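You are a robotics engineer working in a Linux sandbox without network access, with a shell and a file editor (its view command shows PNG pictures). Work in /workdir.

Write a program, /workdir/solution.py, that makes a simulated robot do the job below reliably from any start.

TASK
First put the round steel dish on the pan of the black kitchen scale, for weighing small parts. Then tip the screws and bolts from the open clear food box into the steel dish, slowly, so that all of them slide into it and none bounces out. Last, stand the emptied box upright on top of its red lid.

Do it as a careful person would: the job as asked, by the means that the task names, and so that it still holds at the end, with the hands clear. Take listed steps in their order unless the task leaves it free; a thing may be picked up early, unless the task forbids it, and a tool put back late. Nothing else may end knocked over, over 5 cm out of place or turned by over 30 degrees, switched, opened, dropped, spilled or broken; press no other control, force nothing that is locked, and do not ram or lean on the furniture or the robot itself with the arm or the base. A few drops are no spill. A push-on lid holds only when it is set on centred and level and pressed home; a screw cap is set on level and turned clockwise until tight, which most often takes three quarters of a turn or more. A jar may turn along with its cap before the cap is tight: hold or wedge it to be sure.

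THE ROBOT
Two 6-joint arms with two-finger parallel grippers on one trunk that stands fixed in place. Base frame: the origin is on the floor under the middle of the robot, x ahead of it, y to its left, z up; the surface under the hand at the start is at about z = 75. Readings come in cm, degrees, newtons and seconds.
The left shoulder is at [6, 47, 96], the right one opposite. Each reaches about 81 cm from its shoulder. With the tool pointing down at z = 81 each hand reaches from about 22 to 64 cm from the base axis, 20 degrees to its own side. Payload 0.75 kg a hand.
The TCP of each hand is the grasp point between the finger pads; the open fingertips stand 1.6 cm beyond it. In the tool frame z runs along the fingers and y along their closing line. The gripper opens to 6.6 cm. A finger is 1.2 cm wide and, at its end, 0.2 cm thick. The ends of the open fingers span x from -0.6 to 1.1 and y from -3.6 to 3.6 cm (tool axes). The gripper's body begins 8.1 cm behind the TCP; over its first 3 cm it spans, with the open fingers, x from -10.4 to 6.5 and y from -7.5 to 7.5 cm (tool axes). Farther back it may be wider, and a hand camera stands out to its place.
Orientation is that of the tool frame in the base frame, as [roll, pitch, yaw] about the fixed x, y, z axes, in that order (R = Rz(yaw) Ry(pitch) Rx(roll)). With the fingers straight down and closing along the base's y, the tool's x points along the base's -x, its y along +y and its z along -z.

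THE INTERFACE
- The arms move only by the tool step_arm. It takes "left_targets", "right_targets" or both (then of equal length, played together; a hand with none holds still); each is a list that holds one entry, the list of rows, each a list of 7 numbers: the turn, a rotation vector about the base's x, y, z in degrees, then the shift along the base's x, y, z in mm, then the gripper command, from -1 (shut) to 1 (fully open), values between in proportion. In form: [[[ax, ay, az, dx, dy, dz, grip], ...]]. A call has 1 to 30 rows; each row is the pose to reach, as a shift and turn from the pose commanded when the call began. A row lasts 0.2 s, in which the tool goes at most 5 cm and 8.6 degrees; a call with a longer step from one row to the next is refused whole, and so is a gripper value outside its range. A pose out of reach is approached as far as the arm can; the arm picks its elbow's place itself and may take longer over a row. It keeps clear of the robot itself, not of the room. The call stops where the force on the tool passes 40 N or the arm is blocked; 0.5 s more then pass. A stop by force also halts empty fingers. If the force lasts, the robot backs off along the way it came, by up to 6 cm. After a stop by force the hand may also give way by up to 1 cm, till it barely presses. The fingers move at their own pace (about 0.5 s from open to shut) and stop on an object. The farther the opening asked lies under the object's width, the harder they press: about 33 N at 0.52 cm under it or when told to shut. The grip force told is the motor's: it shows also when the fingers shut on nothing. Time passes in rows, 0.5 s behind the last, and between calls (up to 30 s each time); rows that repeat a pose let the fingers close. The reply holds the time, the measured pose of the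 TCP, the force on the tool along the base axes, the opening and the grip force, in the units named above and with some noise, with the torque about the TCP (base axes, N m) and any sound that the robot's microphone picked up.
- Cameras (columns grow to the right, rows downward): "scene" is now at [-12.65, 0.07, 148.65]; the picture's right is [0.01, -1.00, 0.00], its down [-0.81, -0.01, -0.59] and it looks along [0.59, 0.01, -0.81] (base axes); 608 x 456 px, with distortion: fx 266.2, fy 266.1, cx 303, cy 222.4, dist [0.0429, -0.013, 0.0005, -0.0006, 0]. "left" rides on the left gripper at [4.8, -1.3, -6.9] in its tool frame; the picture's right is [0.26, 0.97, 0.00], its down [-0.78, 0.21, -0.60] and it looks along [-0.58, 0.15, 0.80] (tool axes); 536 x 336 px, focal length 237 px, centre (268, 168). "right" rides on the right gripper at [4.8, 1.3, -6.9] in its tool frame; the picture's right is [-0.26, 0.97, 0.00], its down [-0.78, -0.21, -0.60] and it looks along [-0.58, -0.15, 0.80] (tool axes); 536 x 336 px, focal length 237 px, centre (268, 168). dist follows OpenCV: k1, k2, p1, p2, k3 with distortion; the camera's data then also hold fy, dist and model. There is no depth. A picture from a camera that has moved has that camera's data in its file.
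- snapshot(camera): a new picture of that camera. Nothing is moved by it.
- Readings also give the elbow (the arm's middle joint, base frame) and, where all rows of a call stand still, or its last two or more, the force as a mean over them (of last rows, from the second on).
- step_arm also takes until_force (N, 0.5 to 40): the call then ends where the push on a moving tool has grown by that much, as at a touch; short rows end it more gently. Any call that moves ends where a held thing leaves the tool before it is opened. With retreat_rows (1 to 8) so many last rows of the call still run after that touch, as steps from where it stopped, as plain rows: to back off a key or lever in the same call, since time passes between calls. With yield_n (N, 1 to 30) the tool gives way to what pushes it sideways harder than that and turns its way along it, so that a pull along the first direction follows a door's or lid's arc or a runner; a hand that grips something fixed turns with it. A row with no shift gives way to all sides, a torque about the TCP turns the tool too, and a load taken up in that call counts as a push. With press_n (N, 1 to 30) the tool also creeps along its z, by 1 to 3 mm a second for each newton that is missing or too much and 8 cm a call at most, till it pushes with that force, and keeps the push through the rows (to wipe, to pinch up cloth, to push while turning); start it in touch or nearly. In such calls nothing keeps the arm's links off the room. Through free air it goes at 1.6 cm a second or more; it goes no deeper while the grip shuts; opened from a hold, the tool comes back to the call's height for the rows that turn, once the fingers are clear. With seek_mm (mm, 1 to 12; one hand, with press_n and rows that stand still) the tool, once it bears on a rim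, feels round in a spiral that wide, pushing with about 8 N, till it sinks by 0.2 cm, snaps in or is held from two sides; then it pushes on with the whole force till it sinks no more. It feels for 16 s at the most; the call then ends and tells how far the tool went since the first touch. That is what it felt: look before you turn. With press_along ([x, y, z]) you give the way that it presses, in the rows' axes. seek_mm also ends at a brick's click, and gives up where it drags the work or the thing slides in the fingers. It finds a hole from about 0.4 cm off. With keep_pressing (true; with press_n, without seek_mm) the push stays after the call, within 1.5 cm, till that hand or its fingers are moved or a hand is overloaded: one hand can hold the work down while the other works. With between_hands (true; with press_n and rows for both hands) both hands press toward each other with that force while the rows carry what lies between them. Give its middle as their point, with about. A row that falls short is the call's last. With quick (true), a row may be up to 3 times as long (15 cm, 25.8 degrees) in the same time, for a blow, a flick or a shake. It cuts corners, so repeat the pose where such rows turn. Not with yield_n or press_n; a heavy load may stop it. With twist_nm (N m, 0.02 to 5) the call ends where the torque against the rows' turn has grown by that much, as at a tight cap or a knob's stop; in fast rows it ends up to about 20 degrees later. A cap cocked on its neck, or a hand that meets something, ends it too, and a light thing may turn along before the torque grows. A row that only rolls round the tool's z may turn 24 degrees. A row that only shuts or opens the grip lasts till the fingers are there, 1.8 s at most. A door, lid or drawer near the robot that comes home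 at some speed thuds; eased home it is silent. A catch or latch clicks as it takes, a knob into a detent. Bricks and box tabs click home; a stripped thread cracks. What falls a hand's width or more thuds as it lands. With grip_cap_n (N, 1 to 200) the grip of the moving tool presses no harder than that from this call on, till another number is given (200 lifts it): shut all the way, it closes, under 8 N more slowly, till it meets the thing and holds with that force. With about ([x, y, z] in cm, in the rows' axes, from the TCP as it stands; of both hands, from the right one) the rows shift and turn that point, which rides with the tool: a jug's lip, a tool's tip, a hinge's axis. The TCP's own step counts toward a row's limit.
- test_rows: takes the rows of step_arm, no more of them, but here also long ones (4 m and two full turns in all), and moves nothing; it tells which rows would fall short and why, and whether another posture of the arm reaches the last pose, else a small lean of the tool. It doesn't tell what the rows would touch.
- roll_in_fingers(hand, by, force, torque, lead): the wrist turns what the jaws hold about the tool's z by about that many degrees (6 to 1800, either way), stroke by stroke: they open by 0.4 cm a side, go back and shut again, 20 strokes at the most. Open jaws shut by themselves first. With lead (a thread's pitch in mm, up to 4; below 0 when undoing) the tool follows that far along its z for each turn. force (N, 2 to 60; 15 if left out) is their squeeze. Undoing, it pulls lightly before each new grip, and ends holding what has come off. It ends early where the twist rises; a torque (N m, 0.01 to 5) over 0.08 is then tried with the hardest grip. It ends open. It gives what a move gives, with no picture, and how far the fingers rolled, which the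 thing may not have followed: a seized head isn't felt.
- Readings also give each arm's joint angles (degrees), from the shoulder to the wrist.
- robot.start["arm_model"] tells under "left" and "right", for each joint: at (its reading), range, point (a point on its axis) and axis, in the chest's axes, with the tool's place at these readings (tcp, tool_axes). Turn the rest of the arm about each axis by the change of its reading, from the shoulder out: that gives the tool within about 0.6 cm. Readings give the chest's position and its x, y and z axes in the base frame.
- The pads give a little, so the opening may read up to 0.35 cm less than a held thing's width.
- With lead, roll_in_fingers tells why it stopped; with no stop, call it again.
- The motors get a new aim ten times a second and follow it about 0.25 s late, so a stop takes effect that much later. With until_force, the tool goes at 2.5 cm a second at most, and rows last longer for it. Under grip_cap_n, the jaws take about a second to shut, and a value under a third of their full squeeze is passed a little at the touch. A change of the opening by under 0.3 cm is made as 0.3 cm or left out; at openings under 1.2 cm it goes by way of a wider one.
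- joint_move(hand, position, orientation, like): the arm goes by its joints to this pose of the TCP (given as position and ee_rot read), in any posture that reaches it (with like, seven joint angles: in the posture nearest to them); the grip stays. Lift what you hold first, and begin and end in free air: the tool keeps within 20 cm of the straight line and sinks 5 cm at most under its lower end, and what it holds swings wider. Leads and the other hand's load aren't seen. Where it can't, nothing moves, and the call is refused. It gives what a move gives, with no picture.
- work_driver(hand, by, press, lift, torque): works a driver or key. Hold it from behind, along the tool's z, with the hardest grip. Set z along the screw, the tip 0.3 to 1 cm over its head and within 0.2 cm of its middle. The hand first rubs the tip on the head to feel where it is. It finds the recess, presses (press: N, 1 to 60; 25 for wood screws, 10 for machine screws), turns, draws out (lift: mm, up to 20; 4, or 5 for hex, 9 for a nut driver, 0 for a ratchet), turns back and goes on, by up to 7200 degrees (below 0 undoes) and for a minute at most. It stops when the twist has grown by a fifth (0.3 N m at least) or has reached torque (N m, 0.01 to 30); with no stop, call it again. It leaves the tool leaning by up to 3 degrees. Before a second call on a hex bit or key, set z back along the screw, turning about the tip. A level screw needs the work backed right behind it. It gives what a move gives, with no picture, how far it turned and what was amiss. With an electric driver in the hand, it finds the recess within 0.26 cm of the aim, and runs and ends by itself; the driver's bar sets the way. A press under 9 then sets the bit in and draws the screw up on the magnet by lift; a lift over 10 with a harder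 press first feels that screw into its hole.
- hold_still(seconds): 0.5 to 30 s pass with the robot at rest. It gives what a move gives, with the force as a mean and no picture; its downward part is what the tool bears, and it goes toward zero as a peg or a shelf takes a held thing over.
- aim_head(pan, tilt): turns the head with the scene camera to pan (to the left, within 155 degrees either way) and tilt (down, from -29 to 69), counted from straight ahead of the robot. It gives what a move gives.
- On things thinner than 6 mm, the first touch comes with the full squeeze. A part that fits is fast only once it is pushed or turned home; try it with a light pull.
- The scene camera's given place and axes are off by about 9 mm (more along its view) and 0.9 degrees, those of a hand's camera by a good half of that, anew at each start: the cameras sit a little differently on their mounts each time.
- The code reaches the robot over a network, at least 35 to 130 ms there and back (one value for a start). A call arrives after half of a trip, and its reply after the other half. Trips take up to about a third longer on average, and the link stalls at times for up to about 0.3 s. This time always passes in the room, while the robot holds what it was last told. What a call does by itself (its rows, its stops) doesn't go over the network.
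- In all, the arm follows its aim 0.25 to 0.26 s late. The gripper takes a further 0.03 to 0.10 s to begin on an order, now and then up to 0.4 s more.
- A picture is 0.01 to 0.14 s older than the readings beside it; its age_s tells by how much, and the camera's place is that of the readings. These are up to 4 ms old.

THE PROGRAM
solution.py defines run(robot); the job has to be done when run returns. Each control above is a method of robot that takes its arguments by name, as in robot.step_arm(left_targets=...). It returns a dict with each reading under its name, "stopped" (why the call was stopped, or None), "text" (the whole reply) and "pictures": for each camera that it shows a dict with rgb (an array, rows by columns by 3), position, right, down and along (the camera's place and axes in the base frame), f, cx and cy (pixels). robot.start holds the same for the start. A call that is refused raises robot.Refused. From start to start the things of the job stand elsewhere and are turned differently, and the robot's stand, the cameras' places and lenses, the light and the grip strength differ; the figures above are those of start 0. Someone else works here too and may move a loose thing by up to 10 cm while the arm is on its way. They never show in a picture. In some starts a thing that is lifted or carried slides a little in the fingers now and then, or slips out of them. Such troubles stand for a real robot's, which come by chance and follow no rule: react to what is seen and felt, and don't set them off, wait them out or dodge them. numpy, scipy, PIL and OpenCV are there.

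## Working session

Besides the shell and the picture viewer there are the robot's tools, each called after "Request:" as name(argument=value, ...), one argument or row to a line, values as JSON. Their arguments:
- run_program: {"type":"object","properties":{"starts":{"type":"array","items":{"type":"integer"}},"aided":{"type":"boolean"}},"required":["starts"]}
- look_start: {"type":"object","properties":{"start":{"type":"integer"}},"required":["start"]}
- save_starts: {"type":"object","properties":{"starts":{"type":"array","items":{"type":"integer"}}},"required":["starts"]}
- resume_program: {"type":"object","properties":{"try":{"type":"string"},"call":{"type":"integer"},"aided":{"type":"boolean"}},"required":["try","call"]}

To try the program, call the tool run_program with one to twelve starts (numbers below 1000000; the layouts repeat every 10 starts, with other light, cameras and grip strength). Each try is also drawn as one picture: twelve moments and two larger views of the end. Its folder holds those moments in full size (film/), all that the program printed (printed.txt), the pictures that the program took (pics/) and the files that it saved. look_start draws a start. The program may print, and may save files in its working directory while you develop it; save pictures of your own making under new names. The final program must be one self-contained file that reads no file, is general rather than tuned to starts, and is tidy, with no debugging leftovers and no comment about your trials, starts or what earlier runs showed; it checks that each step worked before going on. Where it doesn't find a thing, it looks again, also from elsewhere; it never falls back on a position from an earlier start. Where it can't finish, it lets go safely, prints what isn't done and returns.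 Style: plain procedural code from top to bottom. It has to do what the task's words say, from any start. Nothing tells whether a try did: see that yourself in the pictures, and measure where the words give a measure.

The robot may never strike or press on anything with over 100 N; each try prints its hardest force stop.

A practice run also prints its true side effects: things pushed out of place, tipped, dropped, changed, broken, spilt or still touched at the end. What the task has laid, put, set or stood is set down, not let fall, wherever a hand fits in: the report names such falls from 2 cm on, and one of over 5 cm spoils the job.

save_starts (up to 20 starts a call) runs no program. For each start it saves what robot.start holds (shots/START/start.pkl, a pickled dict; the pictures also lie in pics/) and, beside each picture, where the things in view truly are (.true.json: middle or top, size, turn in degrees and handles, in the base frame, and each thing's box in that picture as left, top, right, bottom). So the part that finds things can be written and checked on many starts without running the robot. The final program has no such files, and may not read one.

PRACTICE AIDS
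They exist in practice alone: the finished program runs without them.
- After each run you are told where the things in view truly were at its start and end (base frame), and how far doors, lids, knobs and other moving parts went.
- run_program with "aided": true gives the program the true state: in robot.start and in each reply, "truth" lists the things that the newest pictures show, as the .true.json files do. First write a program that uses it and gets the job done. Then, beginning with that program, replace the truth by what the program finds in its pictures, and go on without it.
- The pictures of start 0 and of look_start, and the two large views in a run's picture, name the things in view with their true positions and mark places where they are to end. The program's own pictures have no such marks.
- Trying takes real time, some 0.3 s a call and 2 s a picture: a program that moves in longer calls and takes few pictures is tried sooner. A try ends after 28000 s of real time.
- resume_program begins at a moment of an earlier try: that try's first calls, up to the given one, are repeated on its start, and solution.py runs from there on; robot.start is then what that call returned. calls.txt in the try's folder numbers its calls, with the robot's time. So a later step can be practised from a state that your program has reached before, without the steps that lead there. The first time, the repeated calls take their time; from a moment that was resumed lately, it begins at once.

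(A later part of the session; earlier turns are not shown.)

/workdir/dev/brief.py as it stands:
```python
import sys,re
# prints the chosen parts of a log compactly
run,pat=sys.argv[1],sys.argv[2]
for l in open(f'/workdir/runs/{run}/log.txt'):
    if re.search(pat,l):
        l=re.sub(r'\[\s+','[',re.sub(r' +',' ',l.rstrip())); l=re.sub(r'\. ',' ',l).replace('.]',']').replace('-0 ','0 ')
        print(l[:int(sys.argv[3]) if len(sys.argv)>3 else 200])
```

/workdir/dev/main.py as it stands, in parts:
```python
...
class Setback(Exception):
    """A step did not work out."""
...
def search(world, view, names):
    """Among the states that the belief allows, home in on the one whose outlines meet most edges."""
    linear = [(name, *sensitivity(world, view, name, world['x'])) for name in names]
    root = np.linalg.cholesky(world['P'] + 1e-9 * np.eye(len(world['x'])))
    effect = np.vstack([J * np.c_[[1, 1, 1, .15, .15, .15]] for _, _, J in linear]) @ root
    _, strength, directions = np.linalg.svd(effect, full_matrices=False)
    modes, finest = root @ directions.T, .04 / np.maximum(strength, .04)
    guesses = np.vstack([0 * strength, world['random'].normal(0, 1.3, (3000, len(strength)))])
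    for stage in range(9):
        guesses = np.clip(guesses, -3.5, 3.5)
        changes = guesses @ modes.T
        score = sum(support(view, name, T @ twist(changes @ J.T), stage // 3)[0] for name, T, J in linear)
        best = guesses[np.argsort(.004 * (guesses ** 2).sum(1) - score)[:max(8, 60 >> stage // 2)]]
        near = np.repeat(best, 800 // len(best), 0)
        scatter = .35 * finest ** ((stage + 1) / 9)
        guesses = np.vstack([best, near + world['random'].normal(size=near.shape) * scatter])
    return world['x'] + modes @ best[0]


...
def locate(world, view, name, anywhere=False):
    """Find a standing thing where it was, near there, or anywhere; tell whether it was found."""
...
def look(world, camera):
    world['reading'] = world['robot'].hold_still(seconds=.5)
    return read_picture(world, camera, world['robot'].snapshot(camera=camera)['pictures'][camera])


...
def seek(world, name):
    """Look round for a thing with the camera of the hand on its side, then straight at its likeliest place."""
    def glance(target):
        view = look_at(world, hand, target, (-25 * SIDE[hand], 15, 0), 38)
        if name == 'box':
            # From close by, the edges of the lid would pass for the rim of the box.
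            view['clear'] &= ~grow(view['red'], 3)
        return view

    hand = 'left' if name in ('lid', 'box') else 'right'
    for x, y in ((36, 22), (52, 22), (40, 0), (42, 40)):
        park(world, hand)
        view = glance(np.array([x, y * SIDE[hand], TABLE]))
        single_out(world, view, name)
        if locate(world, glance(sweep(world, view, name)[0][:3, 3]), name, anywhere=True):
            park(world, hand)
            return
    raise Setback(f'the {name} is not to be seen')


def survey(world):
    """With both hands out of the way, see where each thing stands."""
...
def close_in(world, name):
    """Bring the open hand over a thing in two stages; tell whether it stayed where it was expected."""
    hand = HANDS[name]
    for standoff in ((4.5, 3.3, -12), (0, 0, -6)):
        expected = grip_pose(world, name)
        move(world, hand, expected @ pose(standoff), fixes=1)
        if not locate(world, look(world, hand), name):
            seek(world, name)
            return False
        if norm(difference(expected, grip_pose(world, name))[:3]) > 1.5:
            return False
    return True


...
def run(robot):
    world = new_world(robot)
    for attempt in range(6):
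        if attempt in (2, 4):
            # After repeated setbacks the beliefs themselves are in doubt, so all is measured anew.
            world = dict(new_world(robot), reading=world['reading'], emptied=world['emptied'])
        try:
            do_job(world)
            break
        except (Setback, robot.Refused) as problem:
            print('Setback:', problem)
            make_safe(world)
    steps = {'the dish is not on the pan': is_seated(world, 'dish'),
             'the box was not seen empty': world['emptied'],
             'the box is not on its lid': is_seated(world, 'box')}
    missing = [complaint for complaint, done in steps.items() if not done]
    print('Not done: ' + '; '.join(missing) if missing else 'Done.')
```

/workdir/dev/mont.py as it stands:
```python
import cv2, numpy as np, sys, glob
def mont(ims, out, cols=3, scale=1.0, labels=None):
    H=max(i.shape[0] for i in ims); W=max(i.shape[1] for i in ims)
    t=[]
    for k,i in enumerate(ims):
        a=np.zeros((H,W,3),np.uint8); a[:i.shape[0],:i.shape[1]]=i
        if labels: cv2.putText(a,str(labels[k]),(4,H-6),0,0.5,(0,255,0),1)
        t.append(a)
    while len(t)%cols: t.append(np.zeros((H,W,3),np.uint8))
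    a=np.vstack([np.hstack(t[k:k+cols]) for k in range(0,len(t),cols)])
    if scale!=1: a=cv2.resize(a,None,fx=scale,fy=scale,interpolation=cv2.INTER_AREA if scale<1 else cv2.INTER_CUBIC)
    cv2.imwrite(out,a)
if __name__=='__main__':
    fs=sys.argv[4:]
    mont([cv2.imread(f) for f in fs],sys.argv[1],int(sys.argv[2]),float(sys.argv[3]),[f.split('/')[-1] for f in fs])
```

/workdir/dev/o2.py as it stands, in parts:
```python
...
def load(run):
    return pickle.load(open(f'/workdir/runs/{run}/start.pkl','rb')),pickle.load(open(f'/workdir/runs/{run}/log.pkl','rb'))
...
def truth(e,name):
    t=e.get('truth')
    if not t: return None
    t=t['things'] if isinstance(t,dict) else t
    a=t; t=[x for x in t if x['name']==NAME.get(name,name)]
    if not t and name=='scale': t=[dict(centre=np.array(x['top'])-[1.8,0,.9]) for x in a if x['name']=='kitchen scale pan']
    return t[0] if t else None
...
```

```bash
cd /workdir; python3 - <<'E'
p='dev/main.py'; s=open(p).read()
def rep(a,b):
    global s
    assert s.count(a)==1,a
    s=s.replace(a,b)
rep('''        if not locate(world, look(world, hand), name):
            seek(world, name)
            return False
''','''        if not locate(world, look(world, hand), name):
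            survey(world)
            return False
''')
open(p,'w').write(s)
E
cat dev/v8.py; python3 dev/v8.py 2>&1 | tail -20; grep -n "ERR" runs/017_start61/log.txt | sed -n '1,1p' >/dev/null; python3 dev/brief.py 017_start61 '.' 220 | awk '/make_safe/{f=1} f' | grep -E 'LOOK|locate|observe|pick_up|stopped' | head -40
```

```text
import sys,glob,os; sys.path.insert(0,'/workdir/dev')
from o2 import *
for p in sorted(glob.glob('/workdir/runs/01*/log.pkl')):
    run=os.path.basename(os.path.dirname(p)); st,L=load(run); last={}; out=[]; rel={}
    for i,e in enumerate(L):
        for n in SHAPES:
            t=truth(e,n)
            if not t: continue
            c=np.array(t['centre'])
            if n in e['w']['holder']:
                last.pop(n,None)
                h=e['w']['holder'][n]; w=world_of(st); w.update(e['after'] if 'after' in e else e['w']); w['reading']=e['r']
                r=(inv(hand_pose(w,h))@np.r_[c,1])[:3]
                rel.setdefault(n,[]).append(r)
                continue
            if n in last and norm(c-last[n])>1.5: out.append(f"{n} moved {norm(c-last[n]):.0f} at #{i} {e['tag']}")
            last[n]=c
    sl={n:round(float(max(norm(a-r[0]) for a in r)),1) for n,r in rel.items()}
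    print(run,sl,out)
015_start45 {'dish': 0.4, 'box': 1.3} []
015_start46 {'dish': 0.7, 'box': 1.2} ['dish moved 8 at #9 pick_up/close_in']
015_start47 {'dish': 1.2, 'box': 0.7} []
015_start48 {'dish': 0.3, 'box': 0.5} []
015_start49 {'dish': 0.6, 'box': 1.0} []
016_start50 {'dish': 0.4, 'box': 0.6} []
016_start51 {'dish': 0.0} []
016_start52 {'dish': 0.2, 'box': 0.3} []
016_start53 {'dish': 0.2, 'box': 0.0} []
016_start54 {'dish': 0.1, 'box': 0.8} []
016_start55 {'dish': 0.1, 'box': 0.8} []
016_start57 {'dish': 0.4, 'box': 1.1} ['box moved 9 at #48 pick_up/close_in']
016_start58 {'dish': 0.9, 'box': 0.6} []
016_start59 {'dish': 0.2, 'box': 0.2} ['dish moved 6 at #9 pick_up/close_in']
017_start61 {'dish': 5.6, 'box': 1.6} []
017_start62 {'dish': 0.1, 'box': 0.5} []
017_start64 {'dish': 0.1, 'box': 0.7} []
017_start65 {'dish': 0.1, 'box': 0.8} ['dish moved 10 at #9 pick_up/close_in']
017_start66 {'dish': 0.3, 'box': 0.4} ['dish moved 7 at #9 pick_up/close_in']
017_start68 {'dish': 1.4, 'box': 1.6} ['box moved 7 at #62 pick_up/close_in']
 c69 r make_safe [-2.9 -9.5 0 -0.2 0.4 -2.6] n8 -> [39.2 -19.5 86.2] F[-2 -2 -1] o0.0 dish [38.6 -12.8 84.7] h4 t1 ERR [-0.8 -2.5 6 ] true t26 low 72.5 stopped in row 4 (right hand): the held thing left the tool; the com
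#11 call 79 t126.0 LOOK scene survey
 locate True s39 s39 s39 s30 s40 | scale [40.5 -1.2 75.9] h0 t0
 locate True l66 l66 l66 l66 l65 | lid [57.4 19.8 76.4] h-90 t4 ERR [0.4 -0.1 0.1] true t3 low 75.0
 locate True d31 d22 d14 d19 d22 | dish [39.8 -10.9 77.7] h-1 t23 ERR [0.4 -0.6 -1 ] true t26 low 72.5
 locate True b29 b31 b31 b12 b31 | box [38.3 17.7 78.1] h0 t0 ERR [0.3 -0.3 0.1] true t0 low 75.0
 c80 r pick_up [5.2 10.3 -7.1 11.4 0.1 -0.4] n7 -> [30.4 -29.9 98 ] F[-9 -6 -3] o6.6
 c81 r pick_up [4.9 10.5 -6.9 11.9 -0.5 0 ] n7 -> [35.2 -19.6 90.9] F[-10 -9 1] o6.6
#12 call 83 t136.4 LOOK right pick_up/close_in
 locate True d50 d30 | dish [39.6 -10.8 78.1] h0 t23 ERR [0.2 -0.5 -0.6] true t26 low 72.5
 c84 r pick_up [4.4 -0.5 -6.6 0.2 0 0.5] n5 -> [39.5 -20.1 84.3] F[-10 -6 3] o6.6
#13 call 86 t139.7 LOOK right pick_up/close_in
 locate True d43 d26 | dish [39.6 -10.7 78.3] h0 t24 ERR [0.2 -0.4 -0.4] true t26 low 72.5
 c87 r pick_up [0 2.4 -5.5 0.3 0 0.2] n8 -> [39.6 -17.8 78.6] F[-10 -7 5] o6.6
 c88 r pick_up [0 0 0 0 0 0] n4 -> [39.7 -17.7 78.7] F[-4 -5 5] o0.5
 c89 r pick_up [0 0 4.3 -23.9 1.8 -0.3] n6 -> [39.7 -16 85.6] F[-11 -10 -1] o0.22 dish [39.5 -9.7 82.5] h0 t1 ERR [0.3 0.1 2.3] true t19 low 74.9
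#14 call 91 t147.3 LOOK scene
 observe ['dish'] d31 | dish [38.5 -9.8 80.9] h4 t14 ERR [-0.7 0.1 0.7] true t20 low 74.8
#15 call 96 t152.7 LOOK scene set_on_seat
 observe ['dish'] d42 | dish [42.9 -1.2 79.9] h1 t5 ERR [0.1 0.3 0.2] true t12 low 75.6
 locate True s46 s46 | scale [40.4 -1.2 75.9] h0 t0 ERR [0.4 -0.3 0 ] true t0 low 75.0
#16 call 99 t155.8 LOOK scene set_on_seat
 observe [] d14 | dish [42.4 -1 82.2] h2 t0 ERR [0.1 1.9 3.3] true t0 low 76.8
 locate True s42 s43 | scale [40.5 -1.2 75.9] h0 t0 ERR [0.5 -0.3 0 ] true t0 low 75.0
 c100 r set_on_seat [-0.2 -0.3 -1.7 -0.3 0.2 0 ] n4 -> [43 -8.6 86.2] F[-6 -5 -2] o0.0 dish [42.3 -1.1 82.1] h2 t0 ERR [0 1.8 3.2] true t0 low 76.8 stopped in row 1 (right hand): the held thing left the tool; the command
#17 call 114 t177.0 LOOK scene survey
 locate True s46 s46 s13 | scale [38.1 -0.4 75.9] h0 t0
 locate True l65 l65 l65 | lid [53.9 20.4 76.2] h-91 t3 ERR [-3.1 0.5 -0.1] true t3 low 75.0
 locate True d43 d18 d19 | dish [39.6 -1.9 78.9] h0 t0 ERR [-2.7 1 0 ] true t0 low 76.8
 locate True b31 b30 b31 | box [35.2 18.3 78.1] h1 t0 ERR [-2.8 0.3 0.1] true t0 low 75.0
#18 call 119 t188.0 LOOK left calibrate/look_at
 observe ['lid', 'box'] s0 l36 d14 b25 | scale [39.3 -1.3 75.9] h0 t0 ERR [-0.7 -0.4 0 ] true t0 low 75.0 | lid [55.3 19.3 76.2] h-91 t3 ERR [-1.7 -0.6 -0.1] true t3 low 75.0 | dish [40.7 -3.4 78.9] h0 t0 ERR [-1.6 -0.5 
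#19 call 124 t196.2 LOOK left calibrate/look_at
 observe ['lid', 'dish', 'box'] s18 l59 d47 b25 | scale [39.8 -1.8 75.9] h0 t0 ERR [-0.2 -0.9 0 ] true t0 low 75.0 | lid [55.9 18.6 76.2] h-90 t3 ERR [-1.1 -1.3 -0.1] true t3 low 75.0 | dish [41.2 -3.8 78.9] h0 t0 ERR [-
#20 call 130 t205.5 LOOK left calibrate/look_at
 observe ['lid', 'dish', 'box'] s22 l57 d53 b36 | scale [40 -1.3 75.9] h-1 t0 ERR [0 -0.4 0 ] true t0 low 75.0 | lid [56.1 19.1 76.2] h-91 t3 ERR [-0.9 -0.8 -0.1] true t3 low 75.0 | dish [41.4 -3.3 78.9] h0 t0 ERR [-0.9 
#21 call 135 t213.1 LOOK left calibrate/look_at
 observe ['scale', 'lid', 'dish', 'box'] s26 l61 d55 b35 | scale [39.9 -1.6 75.9] h-1 t0 ERR [-0.1 -0.7 0 ] true t0 low 75.0 | lid [56.1 19 76.2] h-91 t3 ERR [-0.9 -0.9 -0.1] true t3 low 75.0 | dish [41.3 -3.4 78.9] h0 t
#22 call 143 t226.5 LOOK right calibrate/look_at
 observe ['lid', 'dish', 'box'] s19 l59 d33 b32 | scale [40.3 -1.2 75.9] h0 t0 ERR [0.3 -0.3 0 ] true t0 low 75.0 | lid [56.4 19.5 76.2] h-90 t3 ERR [-0.6 -0.4 -0.1] true t3 low 75.0 | dish [41.8 -3 78.9] h0 t0 ERR [-0.5
```

```bash
cd /workdir; python3 - <<'E'
p='dev/main.py'; s=open(p).read()
def rep(a,b):
    global s
    assert s.count(a)==1,a
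    s=s.replace(a,b)
rep('''    root = np.linalg.cholesky(world['P'] + 1e-9 * np.eye(len(world['x'])))
''','''    variances, axes = np.linalg.eigh(world['P'])
    root = axes * np.sqrt(abs(variances))
''')
rep('''    raise Setback(f'the {name} is not to be seen')
''','''    world['things'].pop(name, None)
    raise Setback(f'the {name} is not to be seen')
''')
rep("'the dish is not on the pan'","'the dish was not seen on the pan'")
rep("'the box is not on its lid'","'the box was not seen upright on its lid'")
open(p,'w').write(s)
E
cat > dev/v13.py <<'E'
import sys,glob,os; sys.path.insert(0,'/workdir/dev')
from o2 import *
for p in sorted(glob.glob('/workdir/runs/'+sys.argv[1]+'/log.pkl')):
    run=os.path.basename(os.path.dirname(p)); st,L=load(run); e=L[-1]
    b,l,d,pan=(truth(e,n) for n in('box','lid','dish','kitchen scale pan'))
    if not(b and l and d) or b['centre'][2]<79.5: continue
    pan=pan or next((truth(x,'kitchen scale pan') for x in L if truth(x,'kitchen scale pan')),None)
    print(run,'box-lid',np.array(b['centre'])-l['centre'],'tilt',b['tilt'],l['tilt'],'dish-pan',(np.array(d['centre'])-pan['top'])[:2],d['tilt'])
E
python3 dev/v13.py '01*'
```

```text
010_start11 box-lid [ 0.1 -0.2  3.8] tilt 5 3 dish-pan [0.1 0. ] 0
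010_start12 box-lid [ 0.1 -0.6  3.7] tilt 2 3 dish-pan [-0.3  0.1] 0
010_start14 box-lid [ 0.  -0.3  3.5] tilt 3 3 dish-pan [0.4 0. ] 0
010_start15 box-lid [ 0.2 -0.2  3.8] tilt 6 3 dish-pan [-0.6 -0.1] 0
011_start20 box-lid [0.3 0.  3.8] tilt 6 3 dish-pan [-0.1 -0.4] 0
011_start21 box-lid [ 0.1 -0.2  3.8] tilt 4 3 dish-pan [-0.2  0. ] 0
011_start22 box-lid [ 0.  -0.5  3.7] tilt 2 3 dish-pan [-0.2  0.1] 0
011_start23 box-lid [ 0.  -0.1  3.8] tilt 6 3 dish-pan [ 0.2 -0.2] 0
011_start24 box-lid [ 0.5 -0.2  3.8] tilt 6 3 dish-pan [-0.3  0.2] 0
011_start25 box-lid [ 0.1 -0.3  3.7] tilt 5 3 dish-pan [-0.5  0. ] 0
011_start26 box-lid [ 0.2 -0.2  3.7] tilt 5 3 dish-pan [ 0.5 -0.2] 0
011_start27 box-lid [ 0.  -0.3  3.5] tilt 3 3 dish-pan [-0.4  0. ] 0
011_start28 box-lid [ 0.  -0.2  3.8] tilt 5 3 dish-pan [0.1 0.3] 0
011_start29 box-lid [ 0.1 -0.2  3.7] tilt 5 3 dish-pan [-0.5  0.3] 0
012_start30 box-lid [0.1 0.5 3.9] tilt 6 3 dish-pan [-0.7 -0.2] 0
013_start31 box-lid [ 0.3 -0.3  3.7] tilt 5 3 dish-pan [-1.2  0.2] 0
013_start32 box-lid [ 0.3 -0.3  3.7] tilt 5 3 dish-pan [0.1 0.3] 0
013_start34 box-lid [ 0.  -0.2  3.8] tilt 5 3 dish-pan [-0.6 -0.2] 0
013_start35 box-lid [ 0.2 -0.2  3.7] tilt 5 3 dish-pan [0.1 0.1] 0
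013_start36 box-lid [ 0.  -0.2  3.7] tilt 5 3 dish-pan [-0.1  0.1] 0
013_start37 box-lid [ 0.  -0.3  3.8] tilt 4 3 dish-pan [-0.4  0.4] 0
014_start12 box-lid [ 0.  -0.1  3.7] tilt 5 3 dish-pan [-0.3  0.1] 0
015_start40 box-lid [ 0.2 -0.1  3.8] tilt 6 3 dish-pan [-0.4  0.2] 0
015_start42 box-lid [-26.  -16.2   5.7] tilt 32 3 dish-pan [-0.2  0.3] 0
015_start43 box-lid [0.1 0.  3.9] tilt 3 3 dish-pan [0.  0.3] 0
015_start44 box-lid [ 0.2 -0.1  3.8] tilt 5 3 dish-pan [ 0.1 -0.1] 0
015_start45 box-lid [ 0.1 -0.1  3.7] tilt 5 3 dish-pan [-0.5  0.4] 0
015_start46 box-lid [ 0.  -0.2  3.8] tilt 5 3 dish-pan [-0.3  0.1] 0
015_start47 box-lid [ 0.  -0.2  3.5] tilt 3 3 dish-pan [-0.1 -0.1] 0
015_start48 box-lid [ 0.5 -0.2  3.8] tilt 6 3 dish-pan [-0.1  0.4] 0
015_start49 box-lid [ 0.2 -0.3  3.7] tilt 5 3 dish-pan [-0.4  0.6] 0
016_start50 box-lid [ 0.  -0.4  3.7] tilt 2 3 dish-pan [-0.4 -0.1] 0
016_start52 box-lid [ 0.  -0.2  3.8] tilt 5 3 dish-pan [-0.5  0.4] 0
016_start55 box-lid [ 0.  -0.3  3.7] tilt 5 3 dish-pan [-0.3  0.4] 0
016_start57 box-lid [ 0.3 -0.2  3.8] tilt 4 3 dish-pan [-0.9  0.1] 0
016_start58 box-lid [-18.6 -23.4  13.9] tilt 59 3 dish-pan [-1.1  0.1] 0
016_start59 box-lid [ 0.1 -0.2  3.7] tilt 5 3 dish-pan [-0.9  0. ] 0
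017_start61 box-lid [ 0.  -0.1  3.8] tilt 5 3 dish-pan [-1.  0.] 0
017_start62 box-lid [ 0.3 -0.1  3.8] tilt 6 3 dish-pan [-0.1  0. ] 0
017_start65 box-lid [-0.3  0.2  3.9] tilt 6 3 dish-pan [ 0.  -0.2] 0
017_start66 box-lid [ 0.  -0.3  3.7] tilt 2 3 dish-pan [-0.9  0.1] 0
017_start68 box-lid [ 0.  -0.3  3.7] tilt 2 3 dish-pan [-0.4  0. ] 0
```

```bash
cd /workdir; echo '{}' > dev/plan.json; python3 -c "import ast;ast.parse(open('/workdir/dev/main.py').read())"
```

```text
(no output)
```

Request:
run_program(
  starts=[70,71,72,73,74,75,76,77,78,79],
  aided=true,
)

```text
start 70: the program ran to its end; ended at 287 s after 179 calls; force stops 0; side effects: none; picture: runs/018_start70/film.png
truly, at the start (base frame, cm): steel parts dish middle [36.4, -27.5, 77.1], turned -144.0 degrees; kitchen scale pan top [41.8, -1.0, 76.8], turned -90.0 degrees; food box middle [38.0, 18.0, 78.0], turned 0.0 degrees; steel bolt middle [38.3, 19.2, 75.6], turned -90.0 degrees; brass bolt middle [35.2, 19.2, 75.6], turned -90.0 degrees; nylon wing screw middle [41.0, 18.0, 75.7], turned -90.0 degrees; nylon wing screw middle [32.6, 17.1, 75.7], turned -90.0 degrees; lid middle [57.0, 19.9, 76.3], turned -90.0 degrees; kitchen scale middle [40.0, -1.0, 75.9], turned -90.0 degrees; kitchen scale tare button middle [31.4, -6.5, 76.9], slid to -0.0 (shut 0.0, open 0.2); pliers middle [55.8, -21.7, 75.8], turned -118.0 degrees
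truly, at the end (base frame, cm): steel parts dish middle [41.8, -1.2, 78.9], turned -142.0 degrees; kitchen scale pan top [41.8, -1.0, 76.8], turned -90.0 degrees; food box middle [57.1, 19.8, 80.0], turned -91.0 degrees; steel bolt middle [43.5, 2.7, 78.5], turned -114.0 degrees; brass bolt middle [42.1, -1.5, 78.5], turned -59.0 degrees; nylon wing screw middle [45.4, 1.6, 78.5], turned 169.0 degrees; nylon wing screw middle [43.7, -0.7, 78.5], turned -30.0 degrees; lid middle [57.0, 20.0, 76.3], turned -90.0 degrees; foam repair panel middle [55.0, -43.5, 75.8], turned -76.0 degrees; kitchen scale tare button middle [31.4, -6.5, 76.9], slid to -0.0 (shut 0.0, open 0.2)
truly, parts that move: kitchen scale tare button slides from 0 (shut) to 2 (open) mm: -0 at the start, -0 to -0 on the way, -0 at the end; servo tester knob turns from -120 (shut) to 120 (open) degrees: -120 at the start, -120 to -120 on the way, -120 at the end; servo tester power button slides from 0 (shut) to 2 (open) mm: -0 at the start, -0 to -0 on the way, -0 at the end; servo arm turns from -60 (shut) to 60 (open) degrees: -60 at the start, -60 to -60 on the way, -60 at the end; compartment box lid turns from 0 (shut) to 181 (open) degrees: 181 at the start, 181 to 181 on the way, 181 at the end
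scenario None
Done.

start 71: the program ran to its end; ended at 907 s after 570 calls; force stops 2, the hardest at 40 N; side effects: scale was pushed out of place; picture: runs/018_start71/film.png
truly, at the start (base frame, cm): steel parts dish middle [33.8, -27.7, 77.1], turned 20.0 degrees; kitchen scale pan top [41.8, -1.0, 76.8], turned -90.0 degrees; food box middle [38.0, 18.0, 78.0], turned 0.0 degrees; steel bolt middle [38.3, 19.2, 75.6], turned -90.0 degrees; brass bolt middle [35.2, 19.2, 75.6], turned -90.0 degrees; nylon wing screw middle [41.0, 18.0, 75.7], turned -90.0 degrees; nylon wing screw middle [32.6, 17.1, 75.7], turned -90.0 degrees; lid middle [57.0, 19.9, 76.3], turned -90.0 degrees; kitchen scale tare button middle [31.4, -6.5, 76.9], slid to -0.0 (shut 0.0, open 0.2); kitchen scale middle [40.0, -1.0, 75.9], turned -90.0 degrees; pliers middle [55.8, -21.7, 75.8], turned -118.0 degrees
truly, at the end (base frame, cm): steel parts dish middle [44.9, 11.1, 78.9], turned -25.0 degrees; kitchen scale pan top [44.5, 13.8, 76.8], turned -87.0 degrees; food box middle [58.3, 20.2, 80.1], turned -88.0 degrees; steel bolt middle [49.2, 10.4, 78.4], turned -12.0 degrees; brass bolt middle [49.9, 8.8, 78.5], turned -38.0 degrees; nylon wing screw middle [49.8, 10.6, 78.5], turned -16.0 degrees; nylon wing screw middle [47.8, 9.6, 78.5], turned -38.0 degrees; lid middle [58.3, 20.4, 76.3], turned -87.0 degrees; foam repair panel middle [55.0, -43.5, 75.8], turned -76.0 degrees; kitchen scale middle [42.7, 13.7, 75.9], turned -87.0 degrees; kitchen scale tare button middle [34.4, 7.7, 76.9], slid to -0.0 (shut 0.0, open 0.2)
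truly, parts that move: kitchen scale tare button slides from 0 (shut) to 2 (open) mm: -0 at the start, -0 to -0 on the way, -0 at the end; servo tester knob turns from -120 (shut) to 120 (open) degrees: -120 at the start, -120 to -120 on the way, -120 at the end; servo tester power button slides from 0 (shut) to 2 (open) mm: -0 at the start, -0 to -0 on the way, -0 at the end; servo arm turns from -60 (shut) to 60 (open) degrees: -60 at the start, -60 to -60 on the way, -60 at the end; compartment box lid turns from 0 (shut) to 181 (open) degrees: 181 at the start, 181 to 181 on the way, 181 at the end; right box catch turns from 0 (shut) to 80 (open) degrees: 80 at the start, 80 to 80 on the way, 80 at the end
scenario None
Setback: the scale is not where it was
Setback: the lid is not where it was
Setback: the dish does not stand well on the pan
Setback: stopped in row 4 (right hand): the held thing left the tool; the commanded pose is now the measured one
Setback: the dish or the box does not stand well
Setback: stopped in row 2 (right hand): the force on the tool passed its limit at 40 N (the readings are from after the stop); the commanded pose is now the measured one
Not done: the dish was not seen on the pan

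start 72: the program ran to its end; ended at 291 s after 179 calls; force stops 0; side effects: none; picture: runs/018_start72/film.png
truly, at the start (base frame, cm): steel parts dish middle [35.2, -29.0, 77.1], turned 86.0 degrees; kitchen scale pan top [36.8, 4.0, 76.8], turned -90.0 degrees; food box middle [33.0, 23.0, 78.0], turned 0.0 degrees; steel bolt middle [33.3, 24.2, 75.6], turned -90.0 degrees; brass bolt middle [30.2, 24.2, 75.6], turned -90.0 degrees; nylon wing screw middle [36.0, 23.0, 75.7], turned -90.0 degrees; nylon wing screw middle [27.6, 22.1, 75.7], turned -90.0 degrees; lid middle [52.0, 24.9, 76.3], turned -90.0 degrees; kitchen scale tare button middle [26.4, -1.5, 76.9], slid to -0.0 (shut 0.0, open 0.2); pliers middle [50.8, -16.7, 75.8], turned -118.0 degrees; kitchen scale middle [35.0, 4.0, 75.9], turned -90.0 degrees; foam repair panel middle [50.0, -38.5, 75.8], turned -76.0 degrees; servo tester knob middle [68.1, -14.1, 78.6], turned to -120.0 degrees (shut -120.0, open 120.0); servo tester power button middle [67.2, -9.1, 77.8], slid to -0.0 (shut 0.0, open 0.2)
truly, at the end (base frame, cm): steel parts dish middle [36.8, 4.2, 78.9], turned 77.0 degrees; kitchen scale pan top [36.8, 4.0, 76.8], turned -90.0 degrees; food box middle [52.4, 24.8, 80.1], turned -90.0 degrees; steel bolt middle [39.4, 7.9, 78.4], turned -51.0 degrees; brass bolt middle [37.4, 9.1, 78.5], turned 9.0 degrees; nylon wing screw middle [41.6, 7.1, 78.7], turned -152.0 degrees; nylon wing screw middle [40.1, 7.1, 78.5], turned -72.0 degrees; lid middle [52.1, 24.9, 76.3], turned -90.0 degrees; foam repair panel middle [50.0, -38.5, 75.8], turned -76.0 degrees
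truly, parts that move: kitchen scale tare button slides from 0 (shut) to 2 (open) mm: -0 at the start, -0 to -0 on the way, -0 at the end; servo tester knob turns from -120 (shut) to 120 (open) degrees: -120 at the start, -120 to -120 on the way, -120 at the end; servo tester power button slides from 0 (shut) to 2 (open) mm: -0 at the start, -0 to -0 on the way, -0 at the end; servo arm turns from -60 (shut) to 60 (open) degrees: -60 at the start, -60 to -60 on the way, -60 at the end; charger mode button slides from 0 (shut) to 2 (open) mm: -0 at the start, -0 to -0 on the way, -0 at the end; compartment box lid turns from 0 (shut) to 181 (open) degrees: 181 at the start, 181 to 181 on the way, 181 at the end
scenario None
Done.

start 73: the program ran to its end; ended at 290 s after 179 calls; force stops 0; side effects: none; picture: runs/018_start73/film.png
truly, at the start (base frame, cm): steel parts dish middle [25.6, -19.9, 77.1], turned -93.0 degrees; kitchen scale pan top [36.8, 9.0, 76.8], turned -90.0 degrees; food box middle [33.0, 28.0, 78.0], turned 0.0 degrees; steel bolt middle [33.3, 29.2, 75.6], turned -90.0 degrees; brass bolt middle [30.2, 29.2, 75.6], turned -90.0 degrees; nylon wing screw middle [36.0, 28.0, 75.7], turned -90.0 degrees; nylon wing screw middle [27.6, 27.1, 75.7], turned -90.0 degrees; lid middle [52.0, 29.9, 76.3], turned -90.0 degrees; kitchen scale tare button middle [26.4, 3.5, 76.9], slid to -0.0 (shut 0.0, open 0.2); kitchen scale middle [35.0, 9.0, 75.9], turned -90.0 degrees; pliers middle [50.8, -11.7, 75.8], turned -118.0 degrees; foam repair panel middle [50.0, -33.5, 75.8], turned -76.0 degrees
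truly, at the end (base frame, cm): steel parts dish middle [36.5, 8.9, 78.9], turned -95.0 degrees; kitchen scale pan top [36.8, 9.0, 76.8], turned -90.0 degrees; food box middle [52.0, 29.8, 80.1], turned -91.0 degrees; steel bolt middle [34.5, 13.3, 78.4], turned 162.0 degrees; brass bolt middle [38.7, 13.9, 79.2], turned 39.0 degrees; nylon wing screw middle [39.3, 11.7, 78.5], turned 131.0 degrees; nylon wing screw middle [33.5, 12.9, 78.5], turned -13.0 degrees; lid middle [52.0, 29.9, 76.3], turned -90.0 degrees; foam repair panel middle [50.0, -33.5, 75.8], turned -76.0 degrees; cleaning rag middle [51.7, -56.8, 75.3], its own corners [[43.9, -44.7, 75.3], [39.6, -63.9, 75.3], [58.9, -68.3, 75.4], [63.3, -49.1, 75.3]], 100% lying open; kitchen scale middle [35.0, 9.0, 75.9], turned -90.0 degrees
truly, parts that move: kitchen scale tare button slides from 0 (shut) to 2 (open) mm: -0 at the start, -0 to -0 on the way, -0 at the end; servo tester knob turns from -120 (shut) to 120 (open) degrees: -120 at the start, -120 to -120 on the way, -120 at the end; servo tester power button slides from 0 (shut) to 2 (open) mm: -0 at the start, -0 to -0 on the way, -0 at the end; servo arm turns from -60 (shut) to 60 (open) degrees: -60 at the start, -60 to -60 on the way, -60 at the end; compartment box lid turns from 0 (shut) to 181 (open) degrees: 181 at the start, 181 to 181 on the way, 181 at the end
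scenario None
Done.

start 74: the program ran to its end; ended at 275 s after 173 calls; force stops 0; side effects: none; picture: runs/018_start74/film.png
truly, at the start (base frame, cm): steel parts dish middle [37.8, -21.3, 77.1], turned -121.0 degrees; kitchen scale pan top [41.8, -1.0, 76.8], turned -90.0 degrees; food box middle [38.0, 18.0, 78.0], turned 0.0 degrees; steel bolt middle [38.3, 19.2, 75.6], turned -90.0 degrees; brass bolt middle [35.2, 19.2, 75.6], turned -90.0 degrees; nylon wing screw middle [41.0, 18.0, 75.7], turned -90.0 degrees; nylon wing screw middle [32.6, 17.1, 75.7], turned -90.0 degrees; lid middle [57.0, 19.9, 76.3], turned -90.0 degrees; kitchen scale tare button middle [31.4, -6.5, 76.9], slid to -0.0 (shut 0.0, open 0.2); kitchen scale middle [40.0, -1.0, 75.9], turned -90.0 degrees; pliers middle [55.8, -21.7, 75.8], turned -118.0 degrees
truly, at the end (base frame, cm): steel parts dish middle [41.5, -0.3, 78.9], turned -128.0 degrees; kitchen scale pan top [41.8, -1.0, 76.8], turned -90.0 degrees; food box middle [57.0, 19.7, 79.8], turned -90.0 degrees; steel bolt middle [42.7, 3.0, 78.5], turned -39.0 degrees; brass bolt middle [44.7, 3.4, 78.4], turned -163.0 degrees; nylon wing screw middle [44.5, 3.3, 78.8], turned 138.0 degrees; nylon wing screw middle [43.4, -0.4, 78.5], turned -60.0 degrees; lid middle [57.0, 19.9, 76.3], turned -90.0 degrees; foam repair panel middle [55.0, -43.5, 75.8], turned -76.0 degrees; kitchen scale tare button middle [31.4, -6.5, 76.9], slid to -0.0 (shut 0.0, open 0.2)
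truly, parts that move: kitchen scale tare button slides from 0 (shut) to 2 (open) mm: -0 at the start, -0 to -0 on the way, -0 at the end; servo tester power button slides from 0 (shut) to 2 (open) mm: -0 at the start, -0 to -0 on the way, -0 at the end; servo tester knob turns from -120 (shut) to 120 (open) degrees: -120 at the start, -120 to -120 on the way, -120 at the end; servo arm turns from -60 (shut) to 60 (open) degrees: -60 at the start, -60 to -60 on the way, -60 at the end; compartment box lid turns from 0 (shut) to 181 (open) degrees: 181 at the start, 181 to 181 on the way, 181 at the end
scenario None
Done.

start 75: the program ran to its end; ended at 281 s after 172 calls; force stops 0; side effects: none; picture: runs/018_start75/film.png
truly, at the start (base frame, cm): steel parts dish middle [32.2, -20.5, 77.1], turned -62.0 degrees; kitchen scale pan top [36.8, 4.0, 76.8], turned -90.0 degrees; food box middle [33.0, 23.0, 78.0], turned 0.0 degrees; steel bolt middle [33.3, 24.2, 75.6], turned -90.0 degrees; nylon wing screw middle [36.0, 23.0, 75.7], turned -90.0 degrees; nylon wing screw middle [27.6, 22.1, 75.7], turned -90.0 degrees; lid middle [52.0, 24.9, 76.3], turned -90.0 degrees; kitchen scale tare button middle [26.4, -1.5, 76.9], slid to -0.0 (shut 0.0, open 0.2); kitchen scale middle [35.0, 4.0, 75.9], turned -90.0 degrees; pliers middle [50.8, -16.7, 75.8], turned -118.0 degrees; servo tester power button middle [67.2, -9.1, 77.8], slid to -0.0 (shut 0.0, open 0.2); servo tester knob middle [68.1, -14.1, 78.6], turned to -120.0 degrees (shut -120.0, open 120.0); foam repair panel middle [50.0, -38.5, 75.8], turned -76.0 degrees
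truly, at the end (base frame, cm): steel parts dish middle [36.5, 4.2, 78.9], turned -53.0 degrees; kitchen scale pan top [36.8, 4.0, 76.8], turned -90.0 degrees; food box middle [52.0, 24.7, 79.8], turned -90.0 degrees; steel bolt middle [36.3, 7.2, 78.5], turned 146.0 degrees; brass bolt middle [37.5, 7.5, 78.5], turned 161.0 degrees; nylon wing screw middle [34.8, 9.3, 78.5], turned -11.0 degrees; nylon wing screw middle [37.9, 5.9, 78.5], turned 79.0 degrees; lid middle [52.0, 24.9, 76.3], turned -90.0 degrees; foam repair panel middle [50.0, -38.5, 75.8], turned -76.0 degrees
truly, parts that move: kitchen scale tare button slides from 0 (shut) to 2 (open) mm: -0 at the start, -0 to -0 on the way, -0 at the end; servo tester power button slides from 0 (shut) to 2 (open) mm: -0 at the start, -0 to -0 on the way, -0 at the end; servo tester knob turns from -120 (shut) to 120 (open) degrees: -120 at the start, -120 to -120 on the way, -120 at the end; servo arm turns from -60 (shut) to 60 (open) degrees: -60 at the start, -60 to -60 on the way, -60 at the end; compartment box lid turns from 0 (shut) to 181 (open) degrees: 181 at the start, 181 to 181 on the way, 181 at the end
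scenario None
Done.

start 76: the program ran to its end; ended at 282 s after 172 calls; force stops 0; side effects: none; picture: runs/018_start76/film.png
truly, at the start (base frame, cm): steel parts dish middle [33.6, -28.5, 77.1], turned 33.0 degrees; kitchen scale pan top [41.8, -1.0, 76.8], turned -90.0 degrees; food box middle [38.0, 18.0, 78.0], turned 0.0 degrees; steel bolt middle [38.3, 19.2, 75.6], turned -90.0 degrees; brass bolt middle [35.2, 19.2, 75.6], turned -90.0 degrees; nylon wing screw middle [41.0, 18.0, 75.7], turned -90.0 degrees; nylon wing screw middle [32.6, 17.1, 75.7], turned -90.0 degrees; lid middle [57.0, 19.9, 76.3], turned -90.0 degrees; kitchen scale tare button middle [31.4, -6.5, 76.9], slid to -0.0 (shut 0.0, open 0.2); kitchen scale middle [40.0, -1.0, 75.9], turned -90.0 degrees; pliers middle [55.8, -21.7, 75.8], turned -118.0 degrees
truly, at the end (base frame, cm): steel parts dish middle [41.6, -0.6, 78.9], turned 35.0 degrees; kitchen scale pan top [41.8, -1.0, 76.8], turned -90.0 degrees; food box middle [57.0, 19.7, 80.0], turned -90.0 degrees; steel bolt middle [42.6, 4.5, 78.4], turned -81.0 degrees; brass bolt middle [43.3, 3.7, 78.4], turned 144.0 degrees; nylon wing screw middle [44.9, 3.0, 78.5], turned 47.0 degrees; nylon wing screw middle [44.2, 2.4, 78.7], turned 128.0 degrees; lid middle [57.0, 19.9, 76.3], turned -90.0 degrees; foam repair panel middle [55.0, -43.5, 75.8], turned -76.0 degrees; kitchen scale tare button middle [31.4, -6.5, 76.9], slid to -0.0 (shut 0.0, open 0.2)
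truly, parts that move: kitchen scale tare button slides from 0 (shut) to 2 (open) mm: -0 at the start, -0 to -0 on the way, -0 at the end; servo tester knob turns from -120 (shut) to 120 (open) degrees: -120 at the start, -120 to -120 on the way, -120 at the end; servo tester power button slides from 0 (shut) to 2 (open) mm: -0 at the start, -0 to -0 on the way, -0 at the end; servo arm turns from -60 (shut) to 60 (open) degrees: -60 at the start, -60 to -60 on the way, -60 at the end; compartment box lid turns from 0 (shut) to 181 (open) degrees: 181 at the start, 181 to 181 on the way, 181 at the end
scenario None
Done.

start 77: the program ran to its end; ended at 283 s after 176 calls; force stops 0; side effects: none; picture: runs/018_start77/film.png
truly, at the start (base frame, cm): steel parts dish middle [38.0, -27.2, 77.1], turned -119.0 degrees; kitchen scale pan top [41.8, -1.0, 76.8], turned -90.0 degrees; food box middle [38.0, 18.0, 78.0], turned 0.0 degrees; steel bolt middle [38.3, 19.2, 75.6], turned -90.0 degrees; brass bolt middle [35.2, 19.2, 75.6], turned -90.0 degrees; nylon wing screw middle [41.0, 18.0, 75.7], turned -90.0 degrees; nylon wing screw middle [32.6, 17.1, 75.7], turned -90.0 degrees; lid middle [57.0, 19.9, 76.3], turned -90.0 degrees; kitchen scale tare button middle [31.4, -6.5, 76.9], slid to -0.0 (shut 0.0, open 0.2); kitchen scale middle [40.0, -1.0, 75.9], turned -90.0 degrees; pliers middle [55.8, -21.7, 75.8], turned -118.0 degrees
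truly, at the end (base frame, cm): steel parts dish middle [41.5, -0.6, 78.9], turned -122.0 degrees; kitchen scale pan top [41.8, -1.0, 76.8], turned -90.0 degrees; food box middle [57.1, 19.7, 79.8], turned -90.0 degrees; steel bolt middle [42.0, 1.5, 78.5], turned -120.0 degrees; brass bolt middle [43.5, 3.3, 78.4], turned -46.0 degrees; nylon wing screw middle [43.3, 3.9, 78.5], turned -68.0 degrees; nylon wing screw middle [43.1, 3.4, 78.8], turned 90.0 degrees; lid middle [57.1, 19.9, 76.3], turned -90.0 degrees; foam repair panel middle [55.0, -43.5, 75.8], turned -76.0 degrees; kitchen scale tare button middle [31.4, -6.5, 76.9], slid to -0.0 (shut 0.0, open 0.2)
truly, parts that move: kitchen scale tare button slides from 0 (shut) to 2 (open) mm: -0 at the start, -0 to -0 on the way, -0 at the end; servo tester knob turns from -120 (shut) to 120 (open) degrees: -120 at the start, -120 to -120 on the way, -120 at the end; servo tester power button slides from 0 (shut) to 2 (open) mm: -0 at the start, -0 to -0 on the way, -0 at the end; servo arm turns from -60 (shut) to 60 (open) degrees: -60 at the start, -60 to -60 on the way, -60 at the end; compartment box lid turns from 0 (shut) to 181 (open) degrees: 181 at the start, 181 to 181 on the way, 181 at the end
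scenario None
Done.

start 78: the program ran to its end; ended at 286 s after 173 calls; force stops 0; side effects: none; picture: runs/018_start78/film.png
truly, at the start (base frame, cm): steel parts dish middle [29.0, -30.3, 77.1], turned -134.0 degrees; kitchen scale pan top [36.8, 4.0, 76.8], turned -90.0 degrees; food box middle [33.0, 23.0, 78.0], turned 0.0 degrees; steel bolt middle [33.3, 24.2, 75.6], turned -90.0 degrees; nylon wing screw middle [36.0, 23.0, 75.7], turned -90.0 degrees; nylon wing screw middle [27.6, 22.1, 75.7], turned -90.0 degrees; lid middle [52.0, 24.9, 76.3], turned -90.0 degrees; kitchen scale tare button middle [26.4, -1.5, 76.9], slid to -0.0 (shut 0.0, open 0.2); kitchen scale middle [35.0, 4.0, 75.9], turned -90.0 degrees; pliers middle [50.8, -16.7, 75.8], turned -118.0 degrees; foam repair panel middle [50.0, -38.5, 75.8], turned -76.0 degrees
truly, at the end (base frame, cm): steel parts dish middle [36.6, 4.3, 78.9], turned -128.0 degrees; kitchen scale pan top [36.8, 4.0, 76.8], turned -90.0 degrees; food box middle [52.0, 24.9, 80.1], turned -92.0 degrees; steel bolt middle [37.5, 8.1, 78.5], turned 9.0 degrees; brass bolt middle [39.4, 8.5, 78.6], turned 157.0 degrees; nylon wing screw middle [38.3, 8.4, 78.8], turned 17.0 degrees; nylon wing screw middle [38.3, 9.6, 78.5], turned 62.0 degrees; lid middle [52.0, 24.9, 76.3], turned -90.0 degrees; foam repair panel middle [50.0, -38.5, 75.8], turned -76.0 degrees
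truly, parts that move: kitchen scale tare button slides from 0 (shut) to 2 (open) mm: -0 at the start, -0 to -0 on the way, -0 at the end; servo tester knob turns from -120 (shut) to 120 (open) degrees: -120 at the start, -120 to -120 on the way, -120 at the end; servo tester power button slides from 0 (shut) to 2 (open) mm: -0 at the start, -0 to -0 on the way, -0 at the end; compartment box lid turns from 0 (shut) to 181 (open) degrees: 181 at the start, 181 to 181 on the way, 181 at the end
scenario None
Done.

start 79: the program ran to its end; ended at 285 s after 174 calls; force stops 0; side effects: none; picture: runs/018_start79/film.png
truly, at the start (base frame, cm): steel parts dish middle [28.9, -25.9, 77.1], turned -179.0 degrees; kitchen scale pan top [36.8, -1.0, 76.8], turned -90.0 degrees; food box middle [33.0, 18.0, 78.0], turned 0.0 degrees; steel bolt middle [33.3, 19.2, 75.6], turned -90.0 degrees; brass bolt middle [30.2, 19.2, 75.6], turned -90.0 degrees; nylon wing screw middle [36.0, 18.0, 75.7], turned -90.0 degrees; nylon wing screw middle [27.6, 17.1, 75.7], turned -90.0 degrees; lid middle [52.0, 19.9, 76.3], turned -90.0 degrees; kitchen scale tare button middle [26.4, -6.5, 76.9], slid to -0.0 (shut 0.0, open 0.2); kitchen scale middle [35.0, -1.0, 75.9], turned -90.0 degrees; pliers middle [50.8, -21.7, 75.8], turned -118.0 degrees
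truly, at the end (base frame, cm): steel parts dish middle [36.5, -0.8, 78.9], turned 180.0 degrees; kitchen scale pan top [36.8, -1.0, 76.8], turned -90.0 degrees; food box middle [52.0, 19.8, 79.8], turned -90.0 degrees; steel bolt middle [35.8, 1.0, 78.5], turned 21.0 degrees; brass bolt middle [36.9, 2.3, 78.5], turned 58.0 degrees; nylon wing screw middle [38.6, 0.9, 79.7], turned -36.0 degrees; nylon wing screw middle [37.2, -5.4, 78.5], turned 168.0 degrees; lid middle [52.0, 20.0, 76.3], turned -90.0 degrees; foam repair panel middle [50.0, -43.5, 75.8], turned -76.0 degrees; cross screwdriver middle [60.6, 55.6, 75.7], turned 120.0 degrees; kitchen scale tare button middle [26.4, -6.5, 76.9], slid to -0.0 (shut 0.0, open 0.2); pliers middle [50.8, -21.7, 75.8], turned -118.0 degrees
truly, parts that move: kitchen scale tare button slides from 0 (shut) to 2 (open) mm: -0 at the start, -0 to -0 on the way, -0 at the end; servo tester knob turns from -120 (shut) to 120 (open) degrees: -120 at the start, -120 to -120 on the way, -120 at the end; servo tester power button slides from 0 (shut) to 2 (open) mm: -0 at the start, -0 to -0 on the way, -0 at the end; servo arm turns from -60 (shut) to 60 (open) degrees: -60 at the start, -60 to -60 on the way, -60 at the end; compartment box lid turns from 0 (shut) to 181 (open) degrees: 181 at the start, 181 to 181 on the way, 181 at the end
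scenario None
Done.
```

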